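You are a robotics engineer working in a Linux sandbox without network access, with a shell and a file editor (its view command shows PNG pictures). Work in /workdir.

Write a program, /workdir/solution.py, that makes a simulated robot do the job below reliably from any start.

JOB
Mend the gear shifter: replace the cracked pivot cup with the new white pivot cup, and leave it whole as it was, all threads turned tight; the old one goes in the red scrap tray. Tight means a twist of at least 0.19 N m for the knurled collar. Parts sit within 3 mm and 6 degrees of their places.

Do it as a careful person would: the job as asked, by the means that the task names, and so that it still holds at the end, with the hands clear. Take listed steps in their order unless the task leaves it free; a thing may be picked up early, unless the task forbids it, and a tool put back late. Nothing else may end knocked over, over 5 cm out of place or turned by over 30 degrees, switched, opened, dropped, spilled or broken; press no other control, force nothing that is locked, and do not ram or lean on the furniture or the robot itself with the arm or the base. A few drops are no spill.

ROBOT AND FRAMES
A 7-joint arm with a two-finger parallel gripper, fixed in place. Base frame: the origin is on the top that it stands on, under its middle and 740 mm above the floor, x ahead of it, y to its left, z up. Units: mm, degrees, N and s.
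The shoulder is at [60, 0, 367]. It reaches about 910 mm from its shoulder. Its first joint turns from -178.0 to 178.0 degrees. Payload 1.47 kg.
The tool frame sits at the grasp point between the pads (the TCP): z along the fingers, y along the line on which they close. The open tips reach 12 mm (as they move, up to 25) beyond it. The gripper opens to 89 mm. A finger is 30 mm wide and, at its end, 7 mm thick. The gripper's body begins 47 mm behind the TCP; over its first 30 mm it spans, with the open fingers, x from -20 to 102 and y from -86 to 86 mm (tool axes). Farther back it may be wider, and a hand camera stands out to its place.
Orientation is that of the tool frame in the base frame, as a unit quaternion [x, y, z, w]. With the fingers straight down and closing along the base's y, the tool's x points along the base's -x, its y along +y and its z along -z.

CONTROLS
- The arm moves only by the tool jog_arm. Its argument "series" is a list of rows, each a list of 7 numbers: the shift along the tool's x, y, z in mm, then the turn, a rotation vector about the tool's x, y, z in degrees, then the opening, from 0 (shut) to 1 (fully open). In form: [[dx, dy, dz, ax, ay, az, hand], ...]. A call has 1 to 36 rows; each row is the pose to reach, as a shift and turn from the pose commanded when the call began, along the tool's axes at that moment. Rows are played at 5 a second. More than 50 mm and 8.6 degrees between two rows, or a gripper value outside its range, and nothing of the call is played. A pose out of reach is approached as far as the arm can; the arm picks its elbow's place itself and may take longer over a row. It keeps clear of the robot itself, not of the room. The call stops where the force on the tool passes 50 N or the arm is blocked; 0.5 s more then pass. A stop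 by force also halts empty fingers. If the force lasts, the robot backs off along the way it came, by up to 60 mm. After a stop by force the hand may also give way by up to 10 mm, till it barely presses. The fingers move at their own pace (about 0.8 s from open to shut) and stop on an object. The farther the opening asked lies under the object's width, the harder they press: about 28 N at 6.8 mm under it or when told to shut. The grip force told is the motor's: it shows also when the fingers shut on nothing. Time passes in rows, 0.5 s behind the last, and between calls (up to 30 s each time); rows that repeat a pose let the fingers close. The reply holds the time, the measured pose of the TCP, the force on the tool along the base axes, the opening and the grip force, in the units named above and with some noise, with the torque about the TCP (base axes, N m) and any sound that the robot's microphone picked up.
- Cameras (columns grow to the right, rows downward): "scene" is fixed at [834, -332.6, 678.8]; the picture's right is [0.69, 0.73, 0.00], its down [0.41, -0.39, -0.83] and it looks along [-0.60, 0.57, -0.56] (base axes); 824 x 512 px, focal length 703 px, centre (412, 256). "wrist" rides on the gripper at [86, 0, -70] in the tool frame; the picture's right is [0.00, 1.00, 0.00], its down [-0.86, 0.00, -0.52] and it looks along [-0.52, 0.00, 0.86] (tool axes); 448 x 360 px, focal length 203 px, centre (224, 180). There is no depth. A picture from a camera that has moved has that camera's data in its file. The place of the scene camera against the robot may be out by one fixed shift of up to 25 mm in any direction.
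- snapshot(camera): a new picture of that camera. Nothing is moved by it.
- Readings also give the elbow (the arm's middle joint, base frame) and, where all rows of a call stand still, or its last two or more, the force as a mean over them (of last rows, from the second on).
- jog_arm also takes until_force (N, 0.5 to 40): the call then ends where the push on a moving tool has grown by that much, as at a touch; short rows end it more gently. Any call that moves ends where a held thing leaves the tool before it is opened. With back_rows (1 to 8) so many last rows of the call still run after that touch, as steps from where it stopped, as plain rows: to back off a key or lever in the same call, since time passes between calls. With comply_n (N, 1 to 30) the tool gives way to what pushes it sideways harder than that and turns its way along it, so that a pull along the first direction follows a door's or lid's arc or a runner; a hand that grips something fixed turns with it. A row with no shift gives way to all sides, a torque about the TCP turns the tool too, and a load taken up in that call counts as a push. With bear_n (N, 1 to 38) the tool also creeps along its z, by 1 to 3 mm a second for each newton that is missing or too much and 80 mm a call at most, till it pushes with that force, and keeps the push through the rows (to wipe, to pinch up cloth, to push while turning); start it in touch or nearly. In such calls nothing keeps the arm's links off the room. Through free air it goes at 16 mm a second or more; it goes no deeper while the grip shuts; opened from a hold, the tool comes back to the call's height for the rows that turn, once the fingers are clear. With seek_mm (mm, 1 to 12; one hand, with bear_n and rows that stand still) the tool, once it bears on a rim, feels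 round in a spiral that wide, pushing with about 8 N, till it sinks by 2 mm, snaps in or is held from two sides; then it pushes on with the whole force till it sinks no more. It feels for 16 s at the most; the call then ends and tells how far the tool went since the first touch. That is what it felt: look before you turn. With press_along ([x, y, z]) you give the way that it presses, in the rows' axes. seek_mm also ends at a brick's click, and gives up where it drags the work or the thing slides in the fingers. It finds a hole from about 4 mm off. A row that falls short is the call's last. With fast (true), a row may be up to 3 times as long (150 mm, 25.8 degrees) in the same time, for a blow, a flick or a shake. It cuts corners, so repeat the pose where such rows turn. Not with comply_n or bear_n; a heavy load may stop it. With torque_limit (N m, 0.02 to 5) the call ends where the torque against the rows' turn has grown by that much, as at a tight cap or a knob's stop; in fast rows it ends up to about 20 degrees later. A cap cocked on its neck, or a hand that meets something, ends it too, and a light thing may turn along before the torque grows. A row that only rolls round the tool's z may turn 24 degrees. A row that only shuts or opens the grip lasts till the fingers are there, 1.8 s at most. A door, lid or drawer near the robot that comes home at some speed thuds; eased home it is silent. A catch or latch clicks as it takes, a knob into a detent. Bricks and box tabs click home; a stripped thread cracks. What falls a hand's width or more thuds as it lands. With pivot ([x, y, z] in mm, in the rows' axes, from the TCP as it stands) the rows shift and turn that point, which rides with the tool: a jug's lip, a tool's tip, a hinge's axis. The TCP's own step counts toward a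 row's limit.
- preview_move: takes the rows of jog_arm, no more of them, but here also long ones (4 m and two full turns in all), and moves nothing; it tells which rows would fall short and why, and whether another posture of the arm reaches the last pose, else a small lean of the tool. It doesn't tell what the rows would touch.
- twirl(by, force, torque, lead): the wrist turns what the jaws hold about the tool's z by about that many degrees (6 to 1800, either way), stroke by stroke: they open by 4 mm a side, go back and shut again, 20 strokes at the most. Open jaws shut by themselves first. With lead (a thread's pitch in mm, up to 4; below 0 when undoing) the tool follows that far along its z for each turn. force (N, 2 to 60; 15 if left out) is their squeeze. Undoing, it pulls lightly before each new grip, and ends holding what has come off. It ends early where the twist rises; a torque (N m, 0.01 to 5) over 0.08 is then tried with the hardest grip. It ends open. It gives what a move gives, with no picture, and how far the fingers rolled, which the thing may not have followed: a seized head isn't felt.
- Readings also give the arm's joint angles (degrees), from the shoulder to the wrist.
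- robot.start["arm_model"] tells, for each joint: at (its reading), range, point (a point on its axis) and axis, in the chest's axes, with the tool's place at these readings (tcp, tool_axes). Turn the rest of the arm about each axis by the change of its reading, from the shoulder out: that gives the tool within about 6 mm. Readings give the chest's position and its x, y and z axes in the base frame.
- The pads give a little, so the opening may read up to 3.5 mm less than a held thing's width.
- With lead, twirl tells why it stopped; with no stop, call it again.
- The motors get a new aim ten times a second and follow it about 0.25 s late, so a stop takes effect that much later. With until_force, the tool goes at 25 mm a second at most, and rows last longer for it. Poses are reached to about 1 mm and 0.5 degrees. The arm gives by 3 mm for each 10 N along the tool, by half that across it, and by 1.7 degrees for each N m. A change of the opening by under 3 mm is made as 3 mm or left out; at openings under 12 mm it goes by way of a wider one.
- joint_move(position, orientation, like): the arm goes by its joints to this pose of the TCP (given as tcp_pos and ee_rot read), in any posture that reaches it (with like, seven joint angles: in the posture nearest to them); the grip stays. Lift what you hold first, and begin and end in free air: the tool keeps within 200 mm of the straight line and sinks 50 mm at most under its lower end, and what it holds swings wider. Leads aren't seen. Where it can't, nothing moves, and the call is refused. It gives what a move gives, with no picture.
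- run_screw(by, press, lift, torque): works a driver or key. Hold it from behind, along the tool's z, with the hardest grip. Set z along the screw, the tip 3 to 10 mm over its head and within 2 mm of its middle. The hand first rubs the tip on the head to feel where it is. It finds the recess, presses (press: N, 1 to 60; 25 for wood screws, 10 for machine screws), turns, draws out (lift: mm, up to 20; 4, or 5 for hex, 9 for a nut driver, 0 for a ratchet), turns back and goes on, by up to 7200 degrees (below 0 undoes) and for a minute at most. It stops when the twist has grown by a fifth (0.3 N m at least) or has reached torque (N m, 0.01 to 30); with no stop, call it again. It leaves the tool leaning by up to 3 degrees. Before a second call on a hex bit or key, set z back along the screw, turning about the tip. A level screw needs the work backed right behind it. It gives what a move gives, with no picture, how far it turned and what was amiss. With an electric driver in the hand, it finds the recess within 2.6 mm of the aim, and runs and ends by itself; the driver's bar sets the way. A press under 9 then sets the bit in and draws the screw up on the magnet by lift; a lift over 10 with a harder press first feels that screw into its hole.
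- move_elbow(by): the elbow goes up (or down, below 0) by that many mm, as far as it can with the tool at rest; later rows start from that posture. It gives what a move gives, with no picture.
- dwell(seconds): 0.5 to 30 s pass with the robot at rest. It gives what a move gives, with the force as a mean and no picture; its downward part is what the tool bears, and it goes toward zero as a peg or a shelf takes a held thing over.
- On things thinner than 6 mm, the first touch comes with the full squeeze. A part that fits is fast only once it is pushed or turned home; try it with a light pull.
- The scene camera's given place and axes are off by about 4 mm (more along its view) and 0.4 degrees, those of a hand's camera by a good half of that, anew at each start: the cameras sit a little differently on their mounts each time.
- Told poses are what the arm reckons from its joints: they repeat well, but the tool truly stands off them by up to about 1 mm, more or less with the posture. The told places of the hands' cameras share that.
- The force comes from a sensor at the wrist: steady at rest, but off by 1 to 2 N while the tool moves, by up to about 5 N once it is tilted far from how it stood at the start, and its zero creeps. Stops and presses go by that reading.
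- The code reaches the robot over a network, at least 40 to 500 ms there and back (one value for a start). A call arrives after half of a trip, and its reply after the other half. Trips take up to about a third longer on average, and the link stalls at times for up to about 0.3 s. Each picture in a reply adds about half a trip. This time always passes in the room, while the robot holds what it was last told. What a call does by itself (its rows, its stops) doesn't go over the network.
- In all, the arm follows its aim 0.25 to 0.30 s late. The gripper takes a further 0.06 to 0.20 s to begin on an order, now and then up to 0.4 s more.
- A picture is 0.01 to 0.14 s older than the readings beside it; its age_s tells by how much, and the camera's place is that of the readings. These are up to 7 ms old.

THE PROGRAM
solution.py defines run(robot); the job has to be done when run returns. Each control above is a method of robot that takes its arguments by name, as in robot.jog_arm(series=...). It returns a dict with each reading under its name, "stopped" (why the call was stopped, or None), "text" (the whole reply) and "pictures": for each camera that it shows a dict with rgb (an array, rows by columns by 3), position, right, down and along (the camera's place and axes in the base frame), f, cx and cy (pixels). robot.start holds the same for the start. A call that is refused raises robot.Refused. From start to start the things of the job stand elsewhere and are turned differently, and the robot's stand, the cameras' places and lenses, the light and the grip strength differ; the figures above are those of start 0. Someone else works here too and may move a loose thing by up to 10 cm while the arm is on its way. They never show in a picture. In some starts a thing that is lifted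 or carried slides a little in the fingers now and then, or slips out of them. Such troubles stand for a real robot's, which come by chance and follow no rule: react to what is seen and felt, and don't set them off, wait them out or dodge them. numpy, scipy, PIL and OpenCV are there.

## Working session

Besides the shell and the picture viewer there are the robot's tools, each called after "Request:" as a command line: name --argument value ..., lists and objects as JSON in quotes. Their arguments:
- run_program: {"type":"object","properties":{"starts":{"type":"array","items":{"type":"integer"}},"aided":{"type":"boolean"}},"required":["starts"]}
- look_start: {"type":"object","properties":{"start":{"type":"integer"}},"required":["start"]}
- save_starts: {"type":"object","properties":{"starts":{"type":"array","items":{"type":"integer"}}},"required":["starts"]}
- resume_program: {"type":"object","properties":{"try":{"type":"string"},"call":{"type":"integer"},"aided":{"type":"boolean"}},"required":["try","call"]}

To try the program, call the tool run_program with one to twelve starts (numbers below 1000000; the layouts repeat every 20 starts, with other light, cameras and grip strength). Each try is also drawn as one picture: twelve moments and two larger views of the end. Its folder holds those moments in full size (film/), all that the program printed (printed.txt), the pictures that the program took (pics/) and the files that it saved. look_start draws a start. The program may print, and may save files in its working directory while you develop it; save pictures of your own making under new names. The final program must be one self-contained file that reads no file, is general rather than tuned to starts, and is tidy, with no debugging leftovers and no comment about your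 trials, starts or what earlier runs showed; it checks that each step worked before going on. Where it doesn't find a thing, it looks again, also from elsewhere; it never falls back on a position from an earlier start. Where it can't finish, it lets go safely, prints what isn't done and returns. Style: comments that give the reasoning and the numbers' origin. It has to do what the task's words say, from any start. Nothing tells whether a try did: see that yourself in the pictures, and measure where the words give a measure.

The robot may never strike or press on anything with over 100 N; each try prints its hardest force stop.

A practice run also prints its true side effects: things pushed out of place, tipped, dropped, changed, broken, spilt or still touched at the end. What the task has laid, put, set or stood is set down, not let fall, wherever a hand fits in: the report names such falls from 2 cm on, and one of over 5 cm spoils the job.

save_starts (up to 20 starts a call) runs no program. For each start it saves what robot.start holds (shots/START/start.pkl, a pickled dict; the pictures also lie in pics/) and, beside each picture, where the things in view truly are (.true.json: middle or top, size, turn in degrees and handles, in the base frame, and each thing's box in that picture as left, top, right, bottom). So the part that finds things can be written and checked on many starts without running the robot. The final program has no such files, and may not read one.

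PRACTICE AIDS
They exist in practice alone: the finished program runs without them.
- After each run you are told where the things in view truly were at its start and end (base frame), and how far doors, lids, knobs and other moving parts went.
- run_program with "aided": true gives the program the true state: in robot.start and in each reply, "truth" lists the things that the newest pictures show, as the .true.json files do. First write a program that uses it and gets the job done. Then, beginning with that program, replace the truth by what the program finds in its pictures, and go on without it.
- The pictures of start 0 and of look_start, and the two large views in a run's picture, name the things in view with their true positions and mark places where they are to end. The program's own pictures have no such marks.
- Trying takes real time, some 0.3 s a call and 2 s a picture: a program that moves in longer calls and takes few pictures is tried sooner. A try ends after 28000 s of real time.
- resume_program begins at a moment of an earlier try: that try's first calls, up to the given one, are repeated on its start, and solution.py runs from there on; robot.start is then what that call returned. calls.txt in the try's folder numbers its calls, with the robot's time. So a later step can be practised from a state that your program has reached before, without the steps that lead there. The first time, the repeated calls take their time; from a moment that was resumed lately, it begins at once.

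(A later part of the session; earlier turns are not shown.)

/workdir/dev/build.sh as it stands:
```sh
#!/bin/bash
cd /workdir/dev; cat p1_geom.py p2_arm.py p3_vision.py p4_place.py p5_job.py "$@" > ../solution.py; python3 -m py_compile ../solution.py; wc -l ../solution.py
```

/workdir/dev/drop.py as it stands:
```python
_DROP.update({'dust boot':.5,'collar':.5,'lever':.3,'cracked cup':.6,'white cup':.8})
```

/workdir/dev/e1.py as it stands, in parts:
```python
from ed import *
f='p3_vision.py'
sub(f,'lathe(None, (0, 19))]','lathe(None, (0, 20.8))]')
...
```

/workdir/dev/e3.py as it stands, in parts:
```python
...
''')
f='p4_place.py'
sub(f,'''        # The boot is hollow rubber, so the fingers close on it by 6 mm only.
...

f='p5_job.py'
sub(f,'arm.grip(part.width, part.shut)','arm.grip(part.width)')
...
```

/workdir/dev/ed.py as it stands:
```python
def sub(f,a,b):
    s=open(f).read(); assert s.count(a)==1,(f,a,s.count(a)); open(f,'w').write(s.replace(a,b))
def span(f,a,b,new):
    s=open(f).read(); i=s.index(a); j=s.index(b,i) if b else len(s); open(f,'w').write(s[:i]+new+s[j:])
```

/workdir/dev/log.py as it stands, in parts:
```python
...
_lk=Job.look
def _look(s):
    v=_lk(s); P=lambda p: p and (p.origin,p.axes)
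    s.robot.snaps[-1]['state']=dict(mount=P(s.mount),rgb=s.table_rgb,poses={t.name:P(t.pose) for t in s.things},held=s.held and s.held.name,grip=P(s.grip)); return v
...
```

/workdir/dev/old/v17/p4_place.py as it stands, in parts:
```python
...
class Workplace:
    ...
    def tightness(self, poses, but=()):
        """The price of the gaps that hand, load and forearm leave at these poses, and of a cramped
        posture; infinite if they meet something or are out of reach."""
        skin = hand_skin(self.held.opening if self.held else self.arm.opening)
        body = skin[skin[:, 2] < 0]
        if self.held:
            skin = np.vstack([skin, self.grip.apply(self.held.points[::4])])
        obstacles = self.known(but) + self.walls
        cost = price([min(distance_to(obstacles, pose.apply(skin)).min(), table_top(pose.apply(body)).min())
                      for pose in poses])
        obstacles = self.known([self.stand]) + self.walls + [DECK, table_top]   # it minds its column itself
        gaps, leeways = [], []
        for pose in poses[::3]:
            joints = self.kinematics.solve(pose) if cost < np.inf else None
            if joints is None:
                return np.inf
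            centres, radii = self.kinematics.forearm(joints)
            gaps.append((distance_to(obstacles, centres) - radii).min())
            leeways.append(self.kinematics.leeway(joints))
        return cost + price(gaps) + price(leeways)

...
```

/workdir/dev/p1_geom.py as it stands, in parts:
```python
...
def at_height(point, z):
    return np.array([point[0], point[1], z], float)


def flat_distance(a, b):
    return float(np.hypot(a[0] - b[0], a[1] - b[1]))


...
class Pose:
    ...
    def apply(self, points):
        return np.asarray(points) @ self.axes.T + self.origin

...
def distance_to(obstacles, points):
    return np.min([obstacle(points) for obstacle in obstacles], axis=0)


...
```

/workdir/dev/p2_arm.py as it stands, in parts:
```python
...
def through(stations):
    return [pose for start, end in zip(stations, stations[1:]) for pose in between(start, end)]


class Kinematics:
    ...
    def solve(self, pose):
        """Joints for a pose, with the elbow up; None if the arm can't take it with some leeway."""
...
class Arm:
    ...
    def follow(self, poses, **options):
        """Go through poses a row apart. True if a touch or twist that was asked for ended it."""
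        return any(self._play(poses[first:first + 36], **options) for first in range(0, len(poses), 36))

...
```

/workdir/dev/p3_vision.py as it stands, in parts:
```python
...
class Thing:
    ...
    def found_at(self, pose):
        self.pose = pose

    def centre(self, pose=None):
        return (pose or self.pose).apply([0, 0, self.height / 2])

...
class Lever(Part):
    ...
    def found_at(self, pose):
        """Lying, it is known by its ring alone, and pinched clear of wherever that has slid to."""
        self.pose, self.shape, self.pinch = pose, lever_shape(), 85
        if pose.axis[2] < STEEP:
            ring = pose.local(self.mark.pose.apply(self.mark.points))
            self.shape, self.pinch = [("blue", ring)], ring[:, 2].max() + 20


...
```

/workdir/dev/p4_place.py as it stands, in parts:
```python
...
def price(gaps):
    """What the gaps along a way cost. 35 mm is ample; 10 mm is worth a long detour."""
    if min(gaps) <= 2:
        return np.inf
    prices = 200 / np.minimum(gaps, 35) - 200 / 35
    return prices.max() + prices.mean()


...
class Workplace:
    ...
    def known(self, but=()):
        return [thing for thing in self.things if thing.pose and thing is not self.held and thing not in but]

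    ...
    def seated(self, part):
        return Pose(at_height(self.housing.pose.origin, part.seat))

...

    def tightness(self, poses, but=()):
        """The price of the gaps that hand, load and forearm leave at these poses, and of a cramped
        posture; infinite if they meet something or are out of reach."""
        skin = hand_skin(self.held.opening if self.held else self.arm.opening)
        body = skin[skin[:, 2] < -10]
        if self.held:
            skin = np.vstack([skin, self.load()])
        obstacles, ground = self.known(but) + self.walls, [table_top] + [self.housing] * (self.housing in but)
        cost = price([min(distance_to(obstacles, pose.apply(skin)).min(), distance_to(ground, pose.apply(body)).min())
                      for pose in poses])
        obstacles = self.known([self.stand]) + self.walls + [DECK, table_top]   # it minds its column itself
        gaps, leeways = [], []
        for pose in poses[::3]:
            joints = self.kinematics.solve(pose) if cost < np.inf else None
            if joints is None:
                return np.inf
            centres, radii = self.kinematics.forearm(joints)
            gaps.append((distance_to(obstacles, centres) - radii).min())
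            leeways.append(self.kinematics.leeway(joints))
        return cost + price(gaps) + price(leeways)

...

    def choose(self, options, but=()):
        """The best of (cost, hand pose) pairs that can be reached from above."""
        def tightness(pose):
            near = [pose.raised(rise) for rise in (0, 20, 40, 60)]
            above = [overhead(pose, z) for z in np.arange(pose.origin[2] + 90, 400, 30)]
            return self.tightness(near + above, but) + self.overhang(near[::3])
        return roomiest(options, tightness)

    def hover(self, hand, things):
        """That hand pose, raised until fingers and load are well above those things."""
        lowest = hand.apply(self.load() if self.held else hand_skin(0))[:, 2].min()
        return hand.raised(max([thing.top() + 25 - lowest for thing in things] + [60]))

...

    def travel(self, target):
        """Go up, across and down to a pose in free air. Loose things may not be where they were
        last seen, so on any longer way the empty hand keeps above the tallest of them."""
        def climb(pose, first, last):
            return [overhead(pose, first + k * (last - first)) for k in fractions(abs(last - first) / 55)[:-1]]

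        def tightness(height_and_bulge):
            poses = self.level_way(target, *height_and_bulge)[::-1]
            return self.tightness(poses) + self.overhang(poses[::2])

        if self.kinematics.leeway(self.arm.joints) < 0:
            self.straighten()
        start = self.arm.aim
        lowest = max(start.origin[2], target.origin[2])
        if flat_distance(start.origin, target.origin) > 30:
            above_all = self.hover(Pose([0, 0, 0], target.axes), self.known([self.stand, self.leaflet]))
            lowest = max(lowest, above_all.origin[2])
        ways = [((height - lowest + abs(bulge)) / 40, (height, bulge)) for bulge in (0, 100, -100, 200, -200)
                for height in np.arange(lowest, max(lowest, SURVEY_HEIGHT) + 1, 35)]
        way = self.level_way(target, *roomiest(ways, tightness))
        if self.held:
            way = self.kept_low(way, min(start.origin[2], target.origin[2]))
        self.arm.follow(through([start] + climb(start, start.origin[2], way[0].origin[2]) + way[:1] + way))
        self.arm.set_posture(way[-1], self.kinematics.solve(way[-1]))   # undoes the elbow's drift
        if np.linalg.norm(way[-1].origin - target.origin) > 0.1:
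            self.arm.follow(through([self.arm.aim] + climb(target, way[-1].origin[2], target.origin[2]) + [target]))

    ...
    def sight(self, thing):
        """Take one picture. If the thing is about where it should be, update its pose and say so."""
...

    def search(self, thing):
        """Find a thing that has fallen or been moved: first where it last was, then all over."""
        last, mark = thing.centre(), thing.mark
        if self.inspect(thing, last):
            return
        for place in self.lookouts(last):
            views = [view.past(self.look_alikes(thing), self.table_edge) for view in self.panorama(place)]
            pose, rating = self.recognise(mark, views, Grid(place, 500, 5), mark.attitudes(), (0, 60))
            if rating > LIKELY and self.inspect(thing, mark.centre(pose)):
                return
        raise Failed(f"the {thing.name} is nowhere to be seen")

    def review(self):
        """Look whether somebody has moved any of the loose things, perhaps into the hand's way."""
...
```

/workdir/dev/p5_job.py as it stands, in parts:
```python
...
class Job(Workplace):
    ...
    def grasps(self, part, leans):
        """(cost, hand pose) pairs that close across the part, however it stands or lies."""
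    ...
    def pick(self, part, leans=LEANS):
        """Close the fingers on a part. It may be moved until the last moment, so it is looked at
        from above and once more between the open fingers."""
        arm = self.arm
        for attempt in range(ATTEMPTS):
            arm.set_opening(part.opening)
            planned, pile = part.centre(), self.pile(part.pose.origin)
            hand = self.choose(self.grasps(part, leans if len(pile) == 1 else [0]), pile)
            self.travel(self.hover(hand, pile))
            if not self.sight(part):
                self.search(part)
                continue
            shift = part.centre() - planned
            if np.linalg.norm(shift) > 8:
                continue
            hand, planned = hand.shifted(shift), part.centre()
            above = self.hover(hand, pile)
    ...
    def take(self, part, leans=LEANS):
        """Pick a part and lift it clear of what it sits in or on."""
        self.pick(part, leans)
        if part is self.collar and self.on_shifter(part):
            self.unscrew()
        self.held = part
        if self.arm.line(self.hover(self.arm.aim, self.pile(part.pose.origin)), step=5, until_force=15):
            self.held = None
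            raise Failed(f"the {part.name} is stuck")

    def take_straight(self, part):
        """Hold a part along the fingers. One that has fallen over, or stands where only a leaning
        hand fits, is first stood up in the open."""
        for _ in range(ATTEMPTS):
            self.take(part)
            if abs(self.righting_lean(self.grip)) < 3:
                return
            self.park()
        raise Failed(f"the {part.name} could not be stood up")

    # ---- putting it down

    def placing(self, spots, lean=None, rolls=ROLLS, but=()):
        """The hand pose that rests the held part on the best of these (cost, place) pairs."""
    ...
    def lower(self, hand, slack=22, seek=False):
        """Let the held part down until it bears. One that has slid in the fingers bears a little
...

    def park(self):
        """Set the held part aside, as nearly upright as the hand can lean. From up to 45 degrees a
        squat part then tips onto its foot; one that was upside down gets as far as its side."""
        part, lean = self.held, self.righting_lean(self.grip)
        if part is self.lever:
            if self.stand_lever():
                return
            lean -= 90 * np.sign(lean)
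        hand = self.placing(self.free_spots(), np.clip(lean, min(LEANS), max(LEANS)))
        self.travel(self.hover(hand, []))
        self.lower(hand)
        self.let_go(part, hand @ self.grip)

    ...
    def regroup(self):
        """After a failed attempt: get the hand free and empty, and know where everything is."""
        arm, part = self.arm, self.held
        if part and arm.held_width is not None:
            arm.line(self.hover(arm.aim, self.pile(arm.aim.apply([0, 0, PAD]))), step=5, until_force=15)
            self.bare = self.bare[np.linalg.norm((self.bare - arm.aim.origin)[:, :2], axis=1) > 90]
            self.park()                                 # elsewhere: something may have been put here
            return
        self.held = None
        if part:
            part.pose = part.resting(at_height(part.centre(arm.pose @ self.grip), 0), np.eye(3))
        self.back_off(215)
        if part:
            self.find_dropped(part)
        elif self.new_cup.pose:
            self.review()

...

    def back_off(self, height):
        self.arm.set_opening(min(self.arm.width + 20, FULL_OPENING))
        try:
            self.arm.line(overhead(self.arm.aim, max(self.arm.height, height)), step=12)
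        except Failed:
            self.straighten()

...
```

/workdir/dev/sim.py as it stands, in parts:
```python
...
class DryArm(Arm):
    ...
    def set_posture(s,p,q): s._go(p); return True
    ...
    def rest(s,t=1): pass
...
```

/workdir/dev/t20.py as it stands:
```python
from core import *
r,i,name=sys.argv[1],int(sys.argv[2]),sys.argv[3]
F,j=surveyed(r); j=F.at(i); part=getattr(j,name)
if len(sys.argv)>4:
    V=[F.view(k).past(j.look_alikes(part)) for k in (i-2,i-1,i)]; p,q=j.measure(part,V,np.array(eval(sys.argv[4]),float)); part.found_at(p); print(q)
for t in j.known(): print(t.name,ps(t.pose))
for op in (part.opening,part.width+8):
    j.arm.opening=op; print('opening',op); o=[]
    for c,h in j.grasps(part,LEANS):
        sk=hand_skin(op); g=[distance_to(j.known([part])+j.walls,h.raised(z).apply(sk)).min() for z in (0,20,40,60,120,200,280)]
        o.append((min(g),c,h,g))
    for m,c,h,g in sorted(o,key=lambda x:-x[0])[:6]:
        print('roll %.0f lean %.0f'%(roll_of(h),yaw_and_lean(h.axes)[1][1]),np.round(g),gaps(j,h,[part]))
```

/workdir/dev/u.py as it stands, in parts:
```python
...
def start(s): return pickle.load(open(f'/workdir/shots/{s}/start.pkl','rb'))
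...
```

```bash
cd /workdir/dev && cat > e8.py <<'E'
from ed import *
P,J='p4_place.py','p5_job.py'
sub(P,'''        self.arm.follow(through([start] + climb(start, start.origin[2], way[0].origin[2]) + way[:1] + way))
        self.arm.set_posture(way[-1], self.kinematics.solve(way[-1]))   # undoes the elbow's drift
''','''        self.steer(through([start] + climb(start, start.origin[2], way[0].origin[2]) + way[:1] + way))
''')
sub(P,'''    def travel(self, target):
''','''    def steer(self, poses):
        """Follow a way in the posture that was planned. Jogs let the elbow drift, most of all with a
        leaning hand. A joint move undoes that, but swings the tool out unless the drift is small."""
        leg = 15 if all(pose.axis[2] < -0.95 for pose in poses) else 4
        for first in range(0, len(poses), leg):
            self.arm.follow(poses[first:first + leg])
            joints = self.kinematics.solve(self.arm.aim)
            if joints is not None and np.abs(joints - self.arm.joints).max() > 8:
                self.arm.set_posture(self.arm.aim, joints)

    def travel(self, target):
''')
sub(P,'def tightness(self, poses, but=()):','def tightness(self, poses, but=(), grace=0):')
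sub(P,'''        obstacles, ground = self.known(but) + self.walls, [table_top] + [self.housing] * (self.housing in but)
        cost = price([min(distance_to(obstacles, pose.apply(skin)).min(), distance_to(ground, pose.apply(body)).min())
                      for pose in poses])
''','''        obstacles = self.known(but) + self.walls
        ground = [table_top] + [self.housing] * (self.housing in but)
        cost = price([min(distance_to(obstacles, pose.apply(skin)).min() + grace,
                          distance_to(ground, pose.apply(body)).min()) for pose in poses])
''')
sub(P,'def choose(self, options, but=()):','def choose(self, options, but=(), grace=0):')
sub(P,'self.tightness(near + above, but)','self.tightness(near + above, but, grace)')
sub(P,'''    def search(self, thing):
        """Find a thing that has fallen or been moved: first where it last was, then all over."""
        last, mark = thing.centre(), thing.mark
''','''    def search(self, thing, last=None):
        """Find a thing that has fallen or been moved: first where it last was, then all over."""
        last, mark = thing.centre() if last is None else last, thing.mark
''')
sub(J,'''            hand = self.choose(self.grasps(part, leans if len(pile) == 1 else [0]), pile)
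''','''            grasps = list(self.grasps(part, leans if len(pile) == 1 else [0]))
            try:
                hand = self.choose(grasps, pile)
            except NoRoom:                              # the solids are ample, and the hand goes by feel
                hand = self.choose(grasps, pile, grace=6)
''')
span(J,'''        self.held = None
        if part:
            part.pose = part.resting''','''    def back_off''','''        self.held = None
        self.back_off(215)
        if part:
            self.find_dropped(part)
        elif self.new_cup.pose:
            self.review()

    def find_dropped(self, part):
        """Until it is found, it counts as back in its seat, where it would be most in the way."""
        place = at_height(part.centre(self.arm.pose @ self.grip), part.height / 2)
        part.found_at(self.seated(part))
        self.arm.rest(3)                                # it may still be rolling
        if flat_distance(place, part.pose.origin) > 10 or not self.sight(part):
            self.search(part, place)

''')
sub(J,'''    def park(self):
''','''    def park(self, slack=22):
''')
sub(J,'''        self.travel(self.hover(hand, []))
        self.lower(hand)
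''','''        self.travel(self.hover(hand, []))
        self.lower(hand, slack)
''')
sub(J,'''            self.park()                                 # elsewhere: something may have been put here
''','''            self.park(slack=45)         # something may have been put here, or the part may hang low
''')
sub('p3_vision.py','''            self.shape, self.pinch = [("blue", ring)], ring[:, 2].max() + 20
''','''            foot, top = ring[:, 2].min(), ring[:, 2].max()
            self.shape, self.pinch = [("blue", ring)], top + 20 if top < 100 else (57 + foot) / 2
''')
E
python3 e8.py; python3 t20.py 018_start106 65 lever "[12,-530,13]" | tail -14; python3 sim.py 3 4 7 14
```

```text
opening 33
roll 1 lean 0 [ 25.  28.  41.  50.  81. 152. 220.] hand 25 shifter, arm 91 shifter, deck 286, lee 90 q [-95  40   0 115   0  25   1]
roll 1 lean 15 [ 22.  29.  40.  48.  79. 150. 218.] hand 22 shifter, arm 70 shifter, deck 214, lee 37 q [-95  38   0 128  -1  -1   2]
roll 1 lean -15 [ 20.  29.  44.  49.  84. 156. 223.] hand 20 lever holder, arm 102 lever holder, deck 346, lee 90 q [-95  48   0  96   0  51   1]
roll 1 lean 25 [ 11.  22.  31.  46.  79. 148. 217.] hand 11 shifter, arm 47 white cup, deck 166, lee 1 q [-94  40  -1 134  -1 -20   2]
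roll 1 lean -25 [ -2.  18.  38.  50.  86. 158. 226.] hand -2 lever holder, arm 84 lever holder, deck 373, lee 90 q [-95  57   0  80   0  68   0]
roll 1 lean 33 [ -2.   9.  19.  32.  80. 149. 218.] hand -2 shifter, no ik
opening 20
roll 1 lean 0 [ 26.  29.  41.  50.  81. 152. 220.] hand 26 shifter, arm 91 shifter, deck 286, lee 90 q [-95  40   0 115   0  25   1]
roll 1 lean 15 [ 22.  29.  40.  49.  80. 149. 218.] hand 22 shifter, arm 70 shifter, deck 214, lee 37 q [-95  38   0 128  -1  -1   2]
roll 1 lean -15 [ 20.  30.  44.  50.  84. 156. 223.] hand 20 lever holder, arm 102 lever holder, deck 346, lee 90 q [-95  48   0  96   0  51   1]
roll 1 lean 25 [ 11.  22.  31.  46.  79. 148. 217.] hand 11 shifter, arm 47 white cup, deck 166, lee 1 q [-94  40  -1 134  -1 -20   2]
roll 1 lean -25 [ -2.  18.  38.  50.  86. 157. 226.] hand -2 lever holder, arm 84 lever holder, deck 373, lee 90 q [-95  57   0  80   0  68   0]
roll 1 lean 33 [ -2.   9.  19.  32.  80. 149. 218.] hand -2 shifter, no ik
3 -46 -35 -31 -18 -87 -32 -35 -46 18s
4 -100 -84 -113 -87 -81 -114 -118 -83 14s
7 -127 -97 -67 -89 -55 -89 -87 -127 18s
14 -110 -99 -96 -81 -151 -96 -99 -110 16s
```

```bash
cd /workdir/dev && sed -i 's/^def _look(s):/def _look(s,**k):/; s/v=_lk(s); P=/v=_lk(s,**k); P=/' log.py && grep -n "_lk" log.py | cut -c1-100 && ./build.sh log.py drop.py
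```

```text
77:_lk=Job.look
79:    v=_lk(s,**k); P=lambda p: p and (p.origin,p.axes)
1742 ../solution.py
```

Request:
run_program --starts '[101,102,103,105,106,108,109,110,111,113,114,118]' --aided true

```text
start 101: the program ran to its end; ended at 586 s after 300 calls; force stops 0; side effects: none; picture: runs/019_start101/film.png
truly, at the start (base frame, mm): white pivot cup middle [471.0, 189.0, 15.0], turned 19.0 degrees; shift lever middle [330.0, 90.0, 102.0], turned 0.0 degrees; rubber dust boot middle [330.0, 90.0, 121.0], turned 0.0 degrees; knurled collar middle [330.0, 90.0, 94.0], turned 0.0 degrees; scrap top [10.0, 360.0, 4.0], turned 0.0 degrees; leaflet middle [458.0, 348.0, 133.0], turned 5.0 degrees; red scrap tray middle [10.0, 360.0, 15.0], turned 0.0 degrees
truly, at the end (base frame, mm): white pivot cup middle [616.0, 6.0, 15.0], turned 117.0 degrees; shift lever middle [600.0, 110.0, 68.0], turned -7.0 degrees; blue seat ring middle [600.0, 110.0, 67.0], turned -7.0 degrees; rubber dust boot middle [518.0, -11.0, 21.0], turned -19.0 degrees; knurled collar middle [659.0, -11.0, 18.0], turned 77.0 degrees; cracked pivot cup middle [9.0, 362.0, 19.0], turned 79.0 degrees; scrap top [10.0, 360.0, 4.0], turned 0.0 degrees
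Attempt 1 failed: the part slipped out of the fingers.
Attempt 1 failed: the part slipped out of the fingers.
Attempt 2 failed: the hand has no room there.
Attempt 3 failed: the hand has no room there.
Attempt 4 failed: the hand has no room there.
Attempt 5 failed: the hand has no room there.
Not done: put in the white cup; put back the lever with its seat ring; screw the collar on tight; put back the dust boot.
cpu 81 snaps 60

start 102: the program ran to its end; ended at 1174 s after 620 calls; force stops 0; side effects: none; picture: runs/019_start102/film.png
truly, at the start (base frame, mm): white pivot cup middle [541.0, 140.0, 15.0], turned 7.0 degrees; shift lever middle [380.0, 40.0, 102.0], turned 0.0 degrees; rubber dust boot middle [380.0, 40.0, 121.0], turned 0.0 degrees; knurled collar middle [380.0, 40.0, 94.0], turned 0.0 degrees; scrap top [60.0, 310.0, 4.0], turned 0.0 degrees
truly, at the end (base frame, mm): shift lever middle [380.0, 40.0, 102.0], turned -18.0 degrees; rubber dust boot middle [380.0, 40.0, 121.0], turned -119.0 degrees; knurled collar middle [380.0, 40.0, 94.0], turned -138.0 degrees; cracked pivot cup middle [59.0, 302.0, 19.0], turned -180.0 degrees; scrap top [60.0, 310.0, 4.0], turned 0.0 degrees; lever holder middle [650.0, 60.0, 20.0], turned 0.0 degrees; leaflet middle [420.0, 420.0, 133.0], turned -2.0 degrees
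Attempt 1 failed: the part slipped out of the fingers.
Attempt 1 failed: the part slipped out of the fingers.
Attempt 1 failed: the part slipped out of the fingers.
Attempt 1 failed: the part slipped out of the fingers.
Attempt 1 failed: the part slipped out of the fingers.
Attempt 1 failed: the part slipped out of the fingers.
Done: put back the dust boot.
cpu 113 snaps 94

start 103: the program ran to its end; ended at 769 s after 412 calls; force stops 0; side effects: none; picture: runs/019_start103/film.png
truly, at the start (base frame, mm): white pivot cup middle [670.0, -259.0, 15.0], turned 41.0 degrees; shift lever middle [262.0, -134.0, 102.0], turned -45.0 degrees; rubber dust boot middle [262.0, -134.0, 121.0], turned -45.0 degrees; knurled collar middle [262.0, -134.0, 94.0], turned -45.0 degrees; scrap top [226.0, 283.0, 4.0], turned -45.0 degrees; leaflet middle [510.0, 3.0, 133.0], turned -49.0 degrees
truly, at the end (base frame, mm): white pivot cup middle [670.0, -259.0, 15.0], turned 41.0 degrees; shift lever middle [467.0, -311.0, 68.0], turned -49.0 degrees; blue seat ring middle [467.0, -311.0, 67.0], turned -49.0 degrees; rubber dust boot middle [309.0, -344.0, 21.0], turned -120.0 degrees; knurled collar middle [473.0, -461.0, 18.0], turned 37.0 degrees; cracked pivot cup middle [228.0, 286.0, 19.0], turned 52.0 degrees; scrap top [226.0, 283.0, 4.0], turned -45.0 degrees; red scrap tray middle [226.0, 283.0, 15.0], turned -45.0 degrees
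Attempt 1 failed: the part slipped out of the fingers.
Attempt 1 failed: the part slipped out of the fingers.
Attempt 2 failed: the hand has no room there.
Attempt 3 failed: the hand has no room there.
Attempt 4 failed: the hand has no room there.
Attempt 5 failed: the hand has no room there.
Not done: put the cracked cup in the scrap tray; put in the white cup; put back the lever with its seat ring; screw the collar on tight; put back the dust boot.
cpu 78 snaps 78

start 105: the program ran to its end; ended at 656 s after 342 calls; force stops 0; side effects: none; picture: runs/019_start105/film.png
truly, at the start (base frame, mm): white pivot cup middle [330.0, 108.0, 15.0], turned 102.0 degrees; shift lever middle [470.0, 210.0, 102.0], turned 180.0 degrees; rubber dust boot middle [470.0, 210.0, 121.0], turned 180.0 degrees; knurled collar middle [470.0, 210.0, 94.0], turned 180.0 degrees; scrap top [790.0, -60.0, 4.0], turned 180.0 degrees; lever holder middle [200.0, 190.0, 20.0], turned 180.0 degrees
truly, at the end (base frame, mm): shift lever middle [471.0, 210.0, 102.0], turned 173.0 degrees; rubber dust boot middle [470.0, 210.0, 121.0], turned 179.0 degrees; cracked pivot cup middle [769.0, -60.0, 19.0], turned 147.0 degrees; scrap top [790.0, -60.0, 4.0], turned 180.0 degrees; lever holder middle [200.0, 190.0, 20.0], turned 180.0 degrees; leaflet middle [457.0, -132.0, 133.0], turned -168.0 degrees
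Attempt 1 failed: the part slipped out of the fingers.
Attempt 1 failed: the lever is not in its seat.
Attempt 1 failed: the part slipped out of the fingers.
Done: put back the dust boot.
cpu 32 snaps 51

start 106: the program ran to its end; ended at 1634 s after 751 calls; force stops 0; side effects: none; picture: runs/019_start106/film.png
truly, at the start (base frame, mm): white pivot cup middle [137.0, -495.0, 15.0], turned 123.0 degrees; shift lever middle [-10.0, -380.0, 102.0], turned -90.0 degrees; rubber dust boot middle [-10.0, -380.0, 121.0], turned -90.0 degrees; knurled collar middle [-10.0, -380.0, 94.0], turned -90.0 degrees; scrap top [260.0, -60.0, 4.0], turned -90.0 degrees; leaflet middle [312.0, -489.0, 133.0], turned -89.0 degrees; red scrap tray middle [260.0, -60.0, 15.0], turned -90.0 degrees
truly, at the end (base frame, mm): white pivot cup middle [-10.0, -380.0, 81.0], turned 119.0 degrees; shift lever middle [5.0, -525.0, 13.0], turned -6.0 degrees; blue seat ring middle [3.0, -494.0, 15.0], turned -144.0 degrees; rubber dust boot middle [-123.0, -563.0, 21.0], turned -144.0 degrees; knurled collar middle [126.0, -593.0, 18.0], turned -84.0 degrees; cracked pivot cup middle [277.0, -81.0, 19.0], turned 18.0 degrees; scrap top [260.0, -60.0, 4.0], turned -90.0 degrees; lever holder middle [10.0, -650.0, 20.0], turned -90.0 degrees; leaflet middle [312.0, -489.0, 133.0], turned -89.0 degrees
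Attempt 1 failed: the part slipped out of the fingers.
Attempt 1 failed: the part slipped out of the fingers.
Attempt 1 failed: the part slipped out of the fingers.
Attempt 1 failed: the part slipped out of the fingers.
Attempt 1 failed: the part slipped out of the fingers.
Attempt 2 failed: the lever could not be gripped.
Attempt 3 failed: the lever could not be gripped.
Attempt 4 failed: the lever could not be gripped.
Attempt 5 failed: the lever could not be gripped.
Not done: put back the lever with its seat ring; screw the collar on tight; put back the dust boot.
cpu 116 snaps 128

start 108: the program ran to its end; ended at 691 s after 365 calls; force stops 0; side effects: none; picture: runs/019_start108/film.png
truly, at the start (base frame, mm): white pivot cup middle [91.0, -697.0, 15.0], turned -178.0 degrees; shift lever middle [-10.0, -380.0, 102.0], turned -90.0 degrees; rubber dust boot middle [-10.0, -380.0, 121.0], turned -90.0 degrees; knurled collar middle [-10.0, -380.0, 94.0], turned -90.0 degrees; scrap top [260.0, -60.0, 4.0], turned -90.0 degrees; leaflet middle [337.0, -400.0, 133.0], turned -99.0 degrees
truly, at the end (base frame, mm): white pivot cup middle [91.0, -697.0, 15.0], turned -178.0 degrees; shift lever middle [99.0, -562.0, 12.0], turned 134.0 degrees; blue seat ring middle [355.0, -995.0, 4.0], turned 55.0 degrees; rubber dust boot middle [128.0, -532.0, 21.0], turned -73.0 degrees; knurled collar middle [147.0, -373.0, 18.0], turned 25.0 degrees; cracked pivot cup middle [-10.0, -380.0, 81.0], turned -90.0 degrees; scrap top [260.0, -60.0, 4.0], turned -90.0 degrees; lever holder middle [10.0, -650.0, 20.0], turned -90.0 degrees; leaflet middle [337.0, -400.0, 133.0], turned -99.0 degrees
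Attempt 1 failed: the part slipped out of the fingers.
Attempt 2 failed: the lever is nowhere to be seen.
Attempt 3 failed: the lever is nowhere to be seen.
Attempt 4 failed: the lever is nowhere to be seen.
Attempt 5 failed: the lever is nowhere to be seen.
Not done: lift out the lever with its seat ring; put the cracked cup in the scrap tray; put in the white cup; put back the lever with its seat ring; screw the collar on tight; put back the dust boot.
cpu 98 snaps 93

start 109: the program ran to its end; ended at 768 s after 356 calls; force stops 0; side effects: none; picture: runs/019_start109/film.png
truly, at the start (base frame, mm): white pivot cup middle [606.0, 166.0, 15.0], turned 135.0 degrees; shift lever middle [330.0, 40.0, 102.0], turned 0.0 degrees; rubber dust boot middle [330.0, 40.0, 121.0], turned 0.0 degrees; knurled collar middle [330.0, 40.0, 94.0], turned 0.0 degrees; scrap top [10.0, 310.0, 4.0], turned 0.0 degrees; lever holder middle [600.0, 60.0, 20.0], turned 0.0 degrees
truly, at the end (base frame, mm): shift lever middle [330.0, 41.0, 102.0], turned -1.0 degrees; rubber dust boot middle [330.0, 40.0, 121.0], turned 114.0 degrees; knurled collar middle [330.0, 40.0, 94.0], turned 124.0 degrees; cracked pivot cup middle [9.0, 312.0, 19.0], turned 90.0 degrees; scrap top [10.0, 310.0, 4.0], turned 0.0 degrees; lever holder middle [600.0, 60.0, 20.0], turned 0.0 degrees; leaflet middle [338.0, 416.0, 133.0], turned 0.0 degrees
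Attempt 1 failed: the part slipped out of the fingers.
Attempt 1 failed: the part slipped out of the fingers.
Attempt 1 failed: the part slipped out of the fingers.
Done: put back the dust boot.
cpu 67 snaps 46

start 110: the program ran to its end; ended at 1124 s after 558 calls; force stops 0; side effects: none; picture: runs/019_start110/film.png
truly, at the start (base frame, mm): white pivot cup middle [426.0, -86.0, 15.0], turned -161.0 degrees; shift lever middle [262.0, -134.0, 102.0], turned -45.0 degrees; rubber dust boot middle [262.0, -134.0, 121.0], turned -45.0 degrees; knurled collar middle [262.0, -134.0, 94.0], turned -45.0 degrees; scrap top [226.0, 283.0, 4.0], turned -45.0 degrees; leaflet middle [527.0, 68.0, 133.0], turned -50.0 degrees; red scrap tray middle [226.0, 283.0, 15.0], turned -45.0 degrees
truly, at the end (base frame, mm): shift lever middle [261.0, -135.0, 102.0], turned 120.0 degrees; rubber dust boot middle [262.0, -135.0, 121.0], turned -45.0 degrees; knurled collar middle [262.0, -134.0, 94.0], turned 115.0 degrees; cracked pivot cup middle [238.0, 293.0, 19.0], turned -60.0 degrees; scrap top [226.0, 283.0, 4.0], turned -45.0 degrees; leaflet middle [527.0, 68.0, 133.0], turned -50.0 degrees
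Attempt 1 failed: the part slipped out of the fingers.
Attempt 1 failed: the part slipped out of the fingers.
Attempt 1 failed: the part slipped out of the fingers.
Attempt 1 failed: the part slipped out of the fingers.
Attempt 1 failed: the part slipped out of the fingers.
Done: put back the dust boot.
cpu 125 snaps 83

start 111: the program ran to its end; ended at 967 s after 525 calls; force stops 0; side effects: none; picture: runs/019_start111/film.png
truly, at the start (base frame, mm): white pivot cup middle [386.0, -110.0, 15.0], turned 7.0 degrees; shift lever middle [262.0, -134.0, 102.0], turned -45.0 degrees; rubber dust boot middle [262.0, -134.0, 121.0], turned -45.0 degrees; knurled collar middle [262.0, -134.0, 94.0], turned -45.0 degrees; scrap top [226.0, 283.0, 4.0], turned -45.0 degrees; leaflet middle [554.0, -14.0, 133.0], turned -54.0 degrees; lever holder middle [467.0, -311.0, 20.0], turned -45.0 degrees
truly, at the end (base frame, mm): shift lever middle [262.0, -135.0, 102.0], turned -47.0 degrees; rubber dust boot middle [430.0, -364.0, 20.0], turned -165.0 degrees; knurled collar middle [262.0, -134.0, 94.0], turned 12.0 degrees; cracked pivot cup middle [227.0, 285.0, 19.0], turned 48.0 degrees; scrap top [226.0, 283.0, 4.0], turned -45.0 degrees
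Attempt 1 failed: the part slipped out of the fingers.
Attempt 1 failed: the part slipped out of the fingers.
Attempt 1 failed: the part slipped out of the fingers.
Attempt 1 failed: the part slipped out of the fingers.
Attempt 1 failed: the part slipped out of the fingers.
Attempt 2 failed: the hand has no room there.
Attempt 3 failed: the hand has no room there.
Attempt 4 failed: the hand has no room there.
Attempt 5 failed: the hand has no room there.
Not done: put back the dust boot.
cpu 81 snaps 91

start 113: the program ran to its end; ended at 795 s after 400 calls; force stops 0; side effects: none; picture: runs/019_start113/film.png
truly, at the start (base frame, mm): white pivot cup middle [543.0, 165.0, 15.0], turned 179.0 degrees; shift lever middle [380.0, 40.0, 102.0], turned 0.0 degrees; rubber dust boot middle [380.0, 40.0, 121.0], turned 0.0 degrees; knurled collar middle [380.0, 40.0, 94.0], turned 0.0 degrees; scrap top [60.0, 310.0, 4.0], turned 0.0 degrees; leaflet middle [505.0, 341.0, 133.0], turned -6.0 degrees; lever holder middle [650.0, 60.0, 20.0], turned 0.0 degrees
truly, at the end (base frame, mm): shift lever middle [380.0, 40.0, 102.0], turned 0.0 degrees; rubber dust boot middle [380.0, 40.0, 121.0], turned 1.0 degrees; knurled collar middle [380.0, 40.0, 94.0], turned -97.0 degrees; cracked pivot cup middle [59.0, 313.0, 19.0], turned 82.0 degrees; scrap top [60.0, 310.0, 4.0], turned 0.0 degrees; leaflet middle [505.0, 341.0, 133.0], turned -6.0 degrees; lever holder middle [649.0, 60.0, 20.0], turned 0.0 degrees
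Attempt 1 failed: the part slipped out of the fingers.
Attempt 1 failed: the part slipped out of the fingers.
Done: put back the dust boot.
cpu 55 snaps 58

start 114: the program ran to its end; ended at 1471 s after 667 calls; force stops 0; side effects: none; picture: runs/019_start114/film.png
truly, at the start (base frame, mm): white pivot cup middle [739.0, -33.0, 15.0], turned 51.0 degrees; shift lever middle [262.0, -134.0, 102.0], turned -45.0 degrees; rubber dust boot middle [262.0, -134.0, 121.0], turned -45.0 degrees; knurled collar middle [262.0, -134.0, 94.0], turned -45.0 degrees; lever holder middle [467.0, -311.0, 20.0], turned -45.0 degrees; leaflet middle [493.0, 88.0, 133.0], turned -42.0 degrees
truly, at the end (base frame, mm): shift lever middle [467.0, -311.0, 68.0], turned -49.0 degrees; blue seat ring middle [467.0, -311.0, 67.0], turned -48.0 degrees; rubber dust boot middle [612.0, -243.0, 21.0], turned -35.0 degrees; knurled collar middle [472.0, -162.0, 18.0], turned 63.0 degrees; cracked pivot cup middle [243.0, 270.0, 19.0], turned 45.0 degrees; scrap top [226.0, 283.0, 4.0], turned -45.0 degrees; lever holder middle [467.0, -311.0, 20.0], turned -45.0 degrees; leaflet middle [492.0, 88.0, 133.0], turned -42.0 degrees
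Attempt 1 failed: the part slipped out of the fingers.
Attempt 2 failed: the white cup is nowhere to be seen.
Attempt 3 failed: the white cup is nowhere to be seen.
Attempt 4 failed: the white cup is nowhere to be seen.
Attempt 5 failed: the white cup is nowhere to be seen.
Not done: put in the white cup; put back the lever with its seat ring; screw the collar on tight; put back the dust boot.
cpu 240 snaps 161

start 118: the program ran to its end; ended at 1739 s after 958 calls; force stops 0; side effects: none; picture: runs/019_start118/film.png
truly, at the start (base frame, mm): white pivot cup middle [376.0, 209.0, 15.0], turned 114.0 degrees; shift lever middle [380.0, 90.0, 102.0], turned 0.0 degrees; rubber dust boot middle [380.0, 90.0, 121.0], turned 0.0 degrees; knurled collar middle [380.0, 90.0, 94.0], turned 0.0 degrees; scrap top [60.0, 360.0, 4.0], turned 0.0 degrees; leaflet middle [506.0, 388.0, 133.0], turned 14.0 degrees; lever holder middle [650.0, 110.0, 20.0], turned 0.0 degrees
truly, at the end (base frame, mm): shift lever middle [380.0, 90.0, 102.0], turned 16.0 degrees; rubber dust boot middle [380.0, 90.0, 121.0], turned -1.0 degrees; knurled collar middle [380.0, 90.0, 94.0], turned -29.0 degrees; cracked pivot cup middle [59.0, 363.0, 19.0], turned 72.0 degrees; scrap top [60.0, 360.0, 4.0], turned 0.0 degrees; leaflet middle [506.0, 388.0, 133.0], turned 14.0 degrees; lever holder middle [650.0, 110.0, 20.0], turned 0.0 degrees
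Attempt 1 failed: the part slipped out of the fingers.
Attempt 1 failed: the part slipped out of the fingers.
Attempt 2 failed: the part slipped out of the fingers.
Attempt 1 failed: the part slipped out of the fingers.
Attempt 1 failed: the part slipped out of the fingers.
Attempt 1 failed: the part slipped out of the fingers.
Attempt 1 failed: the part slipped out of the fingers.
Attempt 2 failed: the part slipped out of the fingers.
Attempt 3 failed: the collar could not be stood up.
Attempt 4 failed: the collar could not be stood up.
Attempt 1 failed: the part slipped out of the fingers.
Done: put back the dust boot.
cpu 161 snaps 147
```

```bash
cd /workdir/dev; python3 drops.py 019 | cut -c1-220; cat > g.sh <<'E'
g () { n=$(grep -n -m1 -E "$2" ../runs/$1/log.txt | cut -d: -f1); sed -n $((n-$3)),$((n+${4:-0}))p ../runs/$1/log.txt | sed -e 's/the commanded pose.*//' -e 's/the force on the tool //' -e 's/ t [0-9.]* / /' -e 's/jog_a//' -e 's/ Tz [-0-9.]*//' | cut -c1-165; }
E
. ./g.sh; g 019_start101 "no room" 22; echo; g 019_start111 "no room" 14
```

```text
019_start101
   #50 s13 dust boot foot 196 | T  [329.0, 90.0, 121.0] 1.0 0 [100.0, 142.0] | True [330.4, 90.5, 100.0] tilt 0.0 yaw 0 | insp 1 | ok
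   #212 s31 white cup foot 118 | T  [616.0, 6.0, 15.0] 117.0 90 [-3.0, 34.0] | False [330.4, 90.5, 66.0] tilt 0.0 yaw 0 | insp 2 | the hand has no room there.
019_start102
   #46 s13 dust boot foot 46 | T  [336.0, 257.0, 20.0] 52.0 122 [-18.0, 59.0] | True [349.7, 244.9, 32.1] tilt 120.8 yaw 138 | insp 2 | ok
   #193 s30 lever foot 145 | T  [380.0, 40.0, 102.0] -17.0 0 [37.0, 166.0] | True [379.9, 40.2, 37.5] tilt 0.0 yaw 0 | insp 1 | ok
   #252 s40 cracked cup foot 117 | T  [384.0, 39.0, 94.0] -157.0 120 [69.0, 118.0] | True [395.5, 35.7, 101.6] tilt 118.6 yaw 163 | insp 2 | ok
   #337 s54 white cup foot 117 | T  [377.0, 41.0, 92.0] -16.0 48 [71.0, 114.0] | True [386.3, 38.1, 83.8] tilt 47.5 yaw 162 | insp 1 | ok
   #452 s74 collar foot 60 | T  [377.0, 210.0, 18.0] 117.0 0 [0.0, 36.0] | True [376.8, 210.4, 0.0] tilt 0.0 yaw -1 | insp 1 | ok
   #537 s82 dust boot foot 60 | T  [205.0, 249.0, 20.0] 82.0 122 [-18.0, 59.0] | True [186.6, 250.2, 32.1] tilt 121.0 yaw -4 | insp 2 | ok
019_start103
   #49 s13 dust boot foot 139 | T  [335.0, -347.0, 20.0] -79.0 122 [-25.0, 65.0] | True [317.0, -343.8, 31.1] tilt 120.8 yaw -11 | insp 2 | ok
   #200 s30 cracked cup foot 126 | T  [431.0, -78.0, 15.0] -109.0 180 [0.0, 29.0] | False [261.6, -134.1, 66.0] tilt 0.0 yaw 0 | insp 2 | the hand has no room there.
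019_start105
   #166 s24 white cup foot 126 | T  [470.0, 210.0, 81.0] 113.0 0 [66.0, 95.0] | - | insp 0 | ok
   #304 s44 dust boot foot 78 | T  [651.0, 107.0, 21.0] 163.0 0 [0.0, 42.0] | True [650.9, 106.5, 0.0] tilt 0.0 yaw 3 | insp 1 | ok
019_start106
   #45 s13 dust boot foot 45 | T  [-123.0, -667.0, 20.0] 28.0 122 [-18.0, 59.0] | True [-115.9, -683.5, 32.4] tilt 121.8 yaw 114 | insp 2 | ok
   #181 s25 collar foot 177 | T  [126.0, -593.0, 18.0] -84.0 0 [0.0, 36.0] | - | insp 0 | ok
   #255 s29 lever foot 106 | T  [11.0, -651.0, 68.0] -78.0 0 [4.0, 133.0] | - | insp 0 | ok
   #312 s38 white cup foot 117 | T  [138.0, -476.0, 15.0] -113.0 90 [0.0, 30.0] | True [150.7, -481.3, 15.4] tilt 88.7 yaw 157 | insp 3 | ok
   #454 s63 lever foot 85 | T  [-4.0, -526.0, 13.0] -159.0 87 [-5.0, 31.0] | True [3.7, -589.1, 12.4] tilt 88.4 yaw 96 | insp 1 | the lever could not be gripped.
019_start108
   #118 s17 lever foot 105 | T  [99.0, -562.0, 12.0] 134.0 96 [-8.0, 31.0] | False [-9.9, -379.9, 37.5] tilt 0.0 yaw 0 | insp 1 | the lever is nowhere to be seen.
019_start109
   #47 s13 dust boot foot 101 | T  [456.0, -21.0, 20.0] -162.0 122 [-25.0, 65.0] | True [451.1, -38.6, 32.4] tilt 121.1 yaw 73 | insp 2 | ok
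   #150 s22 collar foot 167 | T  [476.0, 198.0, 18.0] 9.0 0 [0.0, 36.0] | - | insp 0 | ok
   #333 s42 dust boot foot 191 | T  [330.0, 40.0, 121.0] 114.0 0 [100.0, 142.0] | - | insp 0 | ok
019_start110
   #108 s15 collar foot 172 | T  [332.0, -342.0, 18.0] -73.0 0 [0.0, 36.0] | - | insp 0 | ok
   #153 s19 lever foot 115 | T  [390.0, -247.0, 13.0] 46.0 88 [-7.0, 32.0] | True [340.8, -203.6, 11.8] tilt 88.3 yaw -41 | insp 2 | ok
   #252 s34 cracked cup foot 126 | T  [264.0, -134.0, 93.0] -51.0 60 [67.0, 119.0] | True [252.8, -137.4, 85.3] tilt 58.8 yaw 16 | insp 2 | ok
   #335 s49 white cup foot 99 | T  [262.0, -131.0, 93.0] 173.0 58 [70.0, 116.0] | True [259.3, -144.1, 85.4] tilt 59.9 yaw 74 | insp 1 | ok
   #456 s70 collar foot 121 | T  [375.0, -411.0, 18.0] -36.0 0 [0.0, 36.0] | True [375.3, -412.0, 0.0] tilt 0.0 yaw -3 | insp 1 | ok
019_start111
   #47 s13 dust boot foot 116 | T  [352.0, -403.0, 21.0] -6.0 0 [0.0, 42.0] | True [352.6, -403.2, 0.0] tilt 0.0 yaw 0 | insp 1 | ok
   #146 s23 collar foot 76 | T  [383.0, -206.0, 18.0] -37.0 180 [0.0, 36.0] | True [383.0, -205.8, 36.0] tilt 180.0 yaw -1 | insp 2 | ok
   #220 s35 lever foot 131 | T  [466.0, -311.0, 68.0] -54.0 0 [4.0, 133.0] | - | insp 0 | ok
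   #276 s44 white cup foot 117 | T  [398.0, -63.0, 15.0] -54.0 0 [0.0, 29.0] | True [398.1, -62.6, 0.0] tilt 0.0 yaw 9 | insp 1 | ok
   #445 s66 dust boot foot 196 | T  [430.0, -364.0, 20.0] -165.0 122 [-22.0, 63.0] | True [439.1, -380.3, 31.6] tilt 120.9 yaw 117 | insp 1 | the hand has no room there.
019_start113
   #161 s24 white cup foot 60 | T  [543.0, 164.0, 15.0] 175.0 0 [0.0, 29.0] | True [542.8, 164.3, 0.0] tilt 0.0 yaw 13 | insp 1 | ok
   #228 s35 collar foot 196 | T  [373.0, 158.0, 18.0] 171.0 180 [0.0, 36.0] | True [373.2, 157.1, 36.0] tilt 180.0 yaw 4 | insp 3 | ok
019_start114
   #177 s25 white cup foot 188 | T  [587.0, -77.0, 18.0] -98.0 0 [3.0, 32.0] | False [262.2, -134.9, 66.0] tilt 0.0 yaw 0 | insp 3 | the white cup is nowhere to be seen.
019_start118
   #46 s13 dust boot foot 164 | T  [564.0, -12.0, 21.0] -17.0 0 [0.0, 42.0] | - | insp 0 | ok
   #117 s17 collar REAL | T  [380.0, 90.0, 100.0] -134.0 0 [82.0, 118.0] | - | insp 0 | the part slipped out of the fingers.
   #143 s19 collar foot 146 | T  [546.0, 208.0, 18.0] -100.0 0 [0.0, 36.0] | - | insp 0 | ok
   #217 s27 cracked cup foot 67 | T  [56.0, 362.0, 19.0] 73.0 0 [4.0, 33.0] | True [56.6, 361.9, 4.6] tilt 0.0 yaw 3 | insp 1 | ok
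   #273 s36 white cup foot 96 | T  [377.0, 91.0, 93.0] 54.0 51 [67.0, 118.0] | True [387.6, 88.2, 84.1] tilt 50.9 yaw 165 | insp 1 | ok
   #354 s51 lever foot 81 | T  [650.0, 110.0, 68.0] 11.0 0 [4.0, 133.0] | True [650.1, 109.6, 4.0] tilt 0.0 yaw -0 | insp 1 | ok
   #403 s59 collar foot 96 | T  [596.0, 172.0, 18.0] -124.0 180 [0.0, 36.0] | True [595.9, 171.8, 36.0] tilt 180.0 yaw 5 | insp 1 | the part slipped out of the fingers.
   #443 s67 collar REAL | T  [599.0, 210.0, 18.0] -123.0 180 [0.0, 36.0] | True [599.6, 209.5, 36.0] tilt 180.0 yaw -5 | insp 6 | the collar could not be stood up.
   #920 s140 dust boot foot 60 | T  [564.0, -12.0, 21.0] -18.0 0 [0.0, 42.0] | True [563.9, -12.3, 0.0] tilt 0.0 yaw 23 | insp 1 | ok
#237 joint  [615.7, 6.2, 479.8] yaw 81 lean -0 0 F [0.2, -0.3, -0.9] w 19.9 0.1 q [1, 19, -1, 68, 0, 94, 100]
#238   [616.4, 6.3, 125.6] yaw 81 lean -0 0 F [0.6, 0.2, 0.0] w 19.9 0.0 q [2, 33, -2, 108, 1, 40, 99]
#239 snap 39 wrist
   PLAN ([616.0, 6.2, 125.1], 'roll 0', [0.0, 0.0, 0.0]) tight 0 0.1s
   PLAN [125, 0] tight 0 0.1s
#240   [615.8, 6.5, 125.4] yaw 162 lean -0 0 F [0.3, 0.0, -0.6] w 19.9 0.0 q [-13, 33, 15, 108, -13, 40, 28]
#241 joint  [615.5, 6.3, 124.8] yaw 162 lean 0 -0 F [0.3, -0.2, -0.7] w 19.9 0.1 q [1, 32, 0, 108, 0, 40, 19]
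#242   [615.9, 6.6, 125.0] yaw -179 lean -0 0 F [0.0, 0.0, -0.5] w 19.9 0.1 q [-3, 32, 4, 108, -3, 40, 2]
#243 snap 40 wrist
   PLAN ([616.0, 6.2, 125.1], 'roll -100', [0.0, 0.0, 0.0]) tight 0 0.1s
   PLAN [125, 0] tight 0 0.1s
#244   [616.0, 6.9, 125.2] yaw -98 lean -0 -0 F [0.1, -0.2, -0.5] w 19.9 0.0 q [-17, 34, 19, 108, -16, 41, -70]
#245 joint  [616.0, 6.3, 125.5] yaw -98 lean 0 0 F [0.1, -0.1, -0.5] w 19.9 0.0 q [0, 32, 1, 108, -1, 40, -81]
#246   [616.1, 6.1, 124.4] yaw -79 lean 0 -0 F [0.2, -0.1, -0.6] w 19.9 0.1 q [-4, 33, 5, 108, -4, 40, -97]
#247 snap 41 wrist
   FIT white cup 3 views [604.2, -1.2, 16.1] tilt 90.0 yaw 30 q 0.74
  < inspect True [603.8, -0.6, 15.9] tilt 89.6 yaw 27
  < search None [603.8, -0.6, 15.9] tilt 89.6 yaw 27
  > pick white cup
#248   [616.1, 6.1, 124.5] yaw -79 lean 0 -0 F [0.17, -0.17, -0.6] w 50.9 0.0 q [-4, 33, 5, 108, -4, 40, -97]
   PLAN none
   PLAN none
>>> Attempt 2 failed: the hand has no room there.

#469 snap 71 wrist
   PLAN ([423.8, -351.4, 142.0], 'roll -100', [0.0, 0.0, 0.0]) tight 0 0.1s
   PLAN [142, 0] tight 0 0.1s
#470   [423.8, -351.6, 141.9] yaw -143 lean -0 -0 F [0.0, -0.1, -0.1] w 20.1 0.2 q [-59, 24, 15, 120, -10, 37, -74]
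#471 joint  [423.6, -352.3, 142.3] yaw -143 lean -0 0 F [-0.2, -0.1, -0.1] w 20.1 0.0 q [-44, 23, 0, 120, 0, 37, -82]
#472   [423.9, -351.6, 142.3] yaw -124 lean -0 0 F [0.2, -0.2, 0.1] w 20.1 0.1 q [-48, 23, 4, 120, -2, 37, -99]
#473 snap 72 wrist
   FIT dust boot 3 views [434.4, -369.6, 17.2] tilt 0.0 yaw 0 q 0.46
  < inspect True [439.1, -380.3, 31.6] tilt 120.9 yaw 117
  < search None [439.1, -380.3, 31.6] tilt 120.9 yaw 117
  > pick dust boot
#474   [423.9, -351.6, 142.2] yaw -124 lean -0 0 F [0.07, -0.27, 0.13] w 73.7 0.0 q [-48, 23, 4, 120, -2, 37, -99]
   PLAN none
   PLAN none
>>> Attempt 2 failed: the hand has no room there.
```

```bash
cd /workdir/dev && . ./g.sh; g 019_start103 "no room" 16; echo; g 019_start105 "not in its seat" 14 10
```

```text
  > inspect cracked cup
   PLAN ([227.2, 284.8, 128.5], 'roll 100', [0.0, 0.0, 0.0]) tight 0 0.1s
   PLAN [128, 0] tight 0 0.1s
#280   [235.8, 288.7, 127.9] yaw -162 lean -0 -28 F [-0.5, -1.8, 0.8] w 50.8 0.0 q [47, 15, 4, 135, 16, 55, 21]
#281   [231.6, 287.2, 128.5] yaw 174 lean -0 -17 F [-0.2, -1.0, 0.0] w 50.8 0.1 q [49, 5, 4, 148, 22, 38, 40]
#282   [228.7, 285.5, 128.3] yaw 151 lean -0 -6 F [-0.4, -0.8, 0.2] w 50.8 0.0 q [52, 0, 6, 156, 14, 25, 75]
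#283   [226.9, 285.2, 129.0] yaw 140 lean 0 -0 F [-0.1, -0.4, 0.4] w 50.8 0.1 q [52, -1, 7, 158, 0, 23, 100]
#284 snap 47 wrist
      T cracked pivot cup [227.0, 285.0, 19.0] 37.0 180 [4.0, 33.0]
   PLAN ([227.2, 284.8, 128.5], 'roll 0', [0.0, 0.0, 0.0]) tight 3 0.1s
   PLAN [128, 0] tight 2 0.2s
#285   [227.2, 284.4, 128.1] yaw -139 lean 0 -0 F [-0.1, -0.1, -0.1] w 50.8 0.0 q [52, -1, 8, 158, 0, 23, 18]
#286   [227.2, 284.4, 128.0] yaw -120 lean 0 -0 F [0.1, -0.4, -0.3] w 50.8 0.1 q [52, 0, 8, 158, 0, 23, 0]
#287 snap 48 wrist
   PLAN ([227.2, 284.8, 128.5], 'roll -135', [0.0, 0.0, 0.0]) tight 1 0.1s
   PLAN none
>>> Attempt 2 failed: the hand has no room there.

#197   [469.6, 209.8, 244.9] yaw -153 lean 0 -0 F [0.0, 0.1, -1.3] w 11.5 26.3 q [35, 4, -8, 126, 1, 50, -1]
  > lower
#198   [469.5, 209.7, 245.3] yaw -153 lean -0 -0 F [-0.03, -0.12, -1.19] w 11.5 26.2 q [35, 4, -8, 126, 1, 50, 0]
#199  {'until_force': 4} [469.7, 209.7, 165.3] yaw -153 lean 0 0 F [0.4, -0.1, 0.1] w 11.5 26.2 q [34, 13, -7, 130, 2, 37, -2] stopped in row 35: changed by as much 
#200 snap 30 wrist
      T white pivot cup [471.0, 210.0, 81.0] 113.0 0 [66.0, 95.0]
      T shift lever [471.0, 210.0, 102.0] 173.0 1 [37.0, 166.0]
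      T blue seat ring [471.0, 210.0, 101.0] 173.0 0 [95.0, 107.0]
   FIT lever 1 views [469.7, 209.7, 36.2] tilt 0.0 yaw 0 q 0.62
  > let_go lever
#201   [469.7, 209.7, 165.3] yaw -153 lean 0 0 F [0.23, -0.2, 0.2] w 33.2 0.0 q [34, 13, -7, 130, 2, 37, -2]
#202   [469.7, 209.8, 225.6] yaw -153 lean -0 0 F [0.4, -0.4, 0.0] w 33.2 0.1 q [34, 6, -7, 128, 1, 46, -1]
#203 snap 31 wrist
   FIT lever 1 views [469.4, 209.8, 34.2] tilt 0.0 yaw 0 q 0.66
>>> Attempt 1 failed: the lever is not in its seat.
  > regroup
#204   [469.0, 209.5, 225.3] yaw -153 lean 0 0 F [0.19, -0.33, 0.17] w 53.3 0.2 q [34, 6, -7, 128, 1, 46, -1]
#205   [469.0, 209.5, 225.3] yaw -153 lean 0 0 F [0.22, -0.33, 0.23] w 53.3 0.1 q [34, 6, -7, 128, 1, 46, -1]
  > review
   PLAN [480, 0] tight 0 0.1s
#206   [469.1, 210.0, 480.2] yaw -123 lean 0 0 F [-0.1, -0.3, 0.8] w 53.3 0.1 q [33, -3, -5, 95, 0, 88, -30]
#207   [469.0, 210.1, 479.8] yaw -10 lean 0 0 F [-0.3, -0.1, 0.3] w 53.3 0.1 q [33, -3, -6, 95, 0, 88, -142]
#208   [469.0, 210.1, 479.7] yaw -3 lean 0 0 F [-0.1, -0.5, 1.0] w 53.3 0.1 q [33, -2, -6, 95, 0, 88, -150]
#209 snap 32 wrist
#210   [469.1, 210.1, 480.5] yaw -63 lean 0 0 F [0.1, -0.3, 0.3] w 53.3 0.0 q [31, -3, -4, 95, 0, 88, -90]
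```

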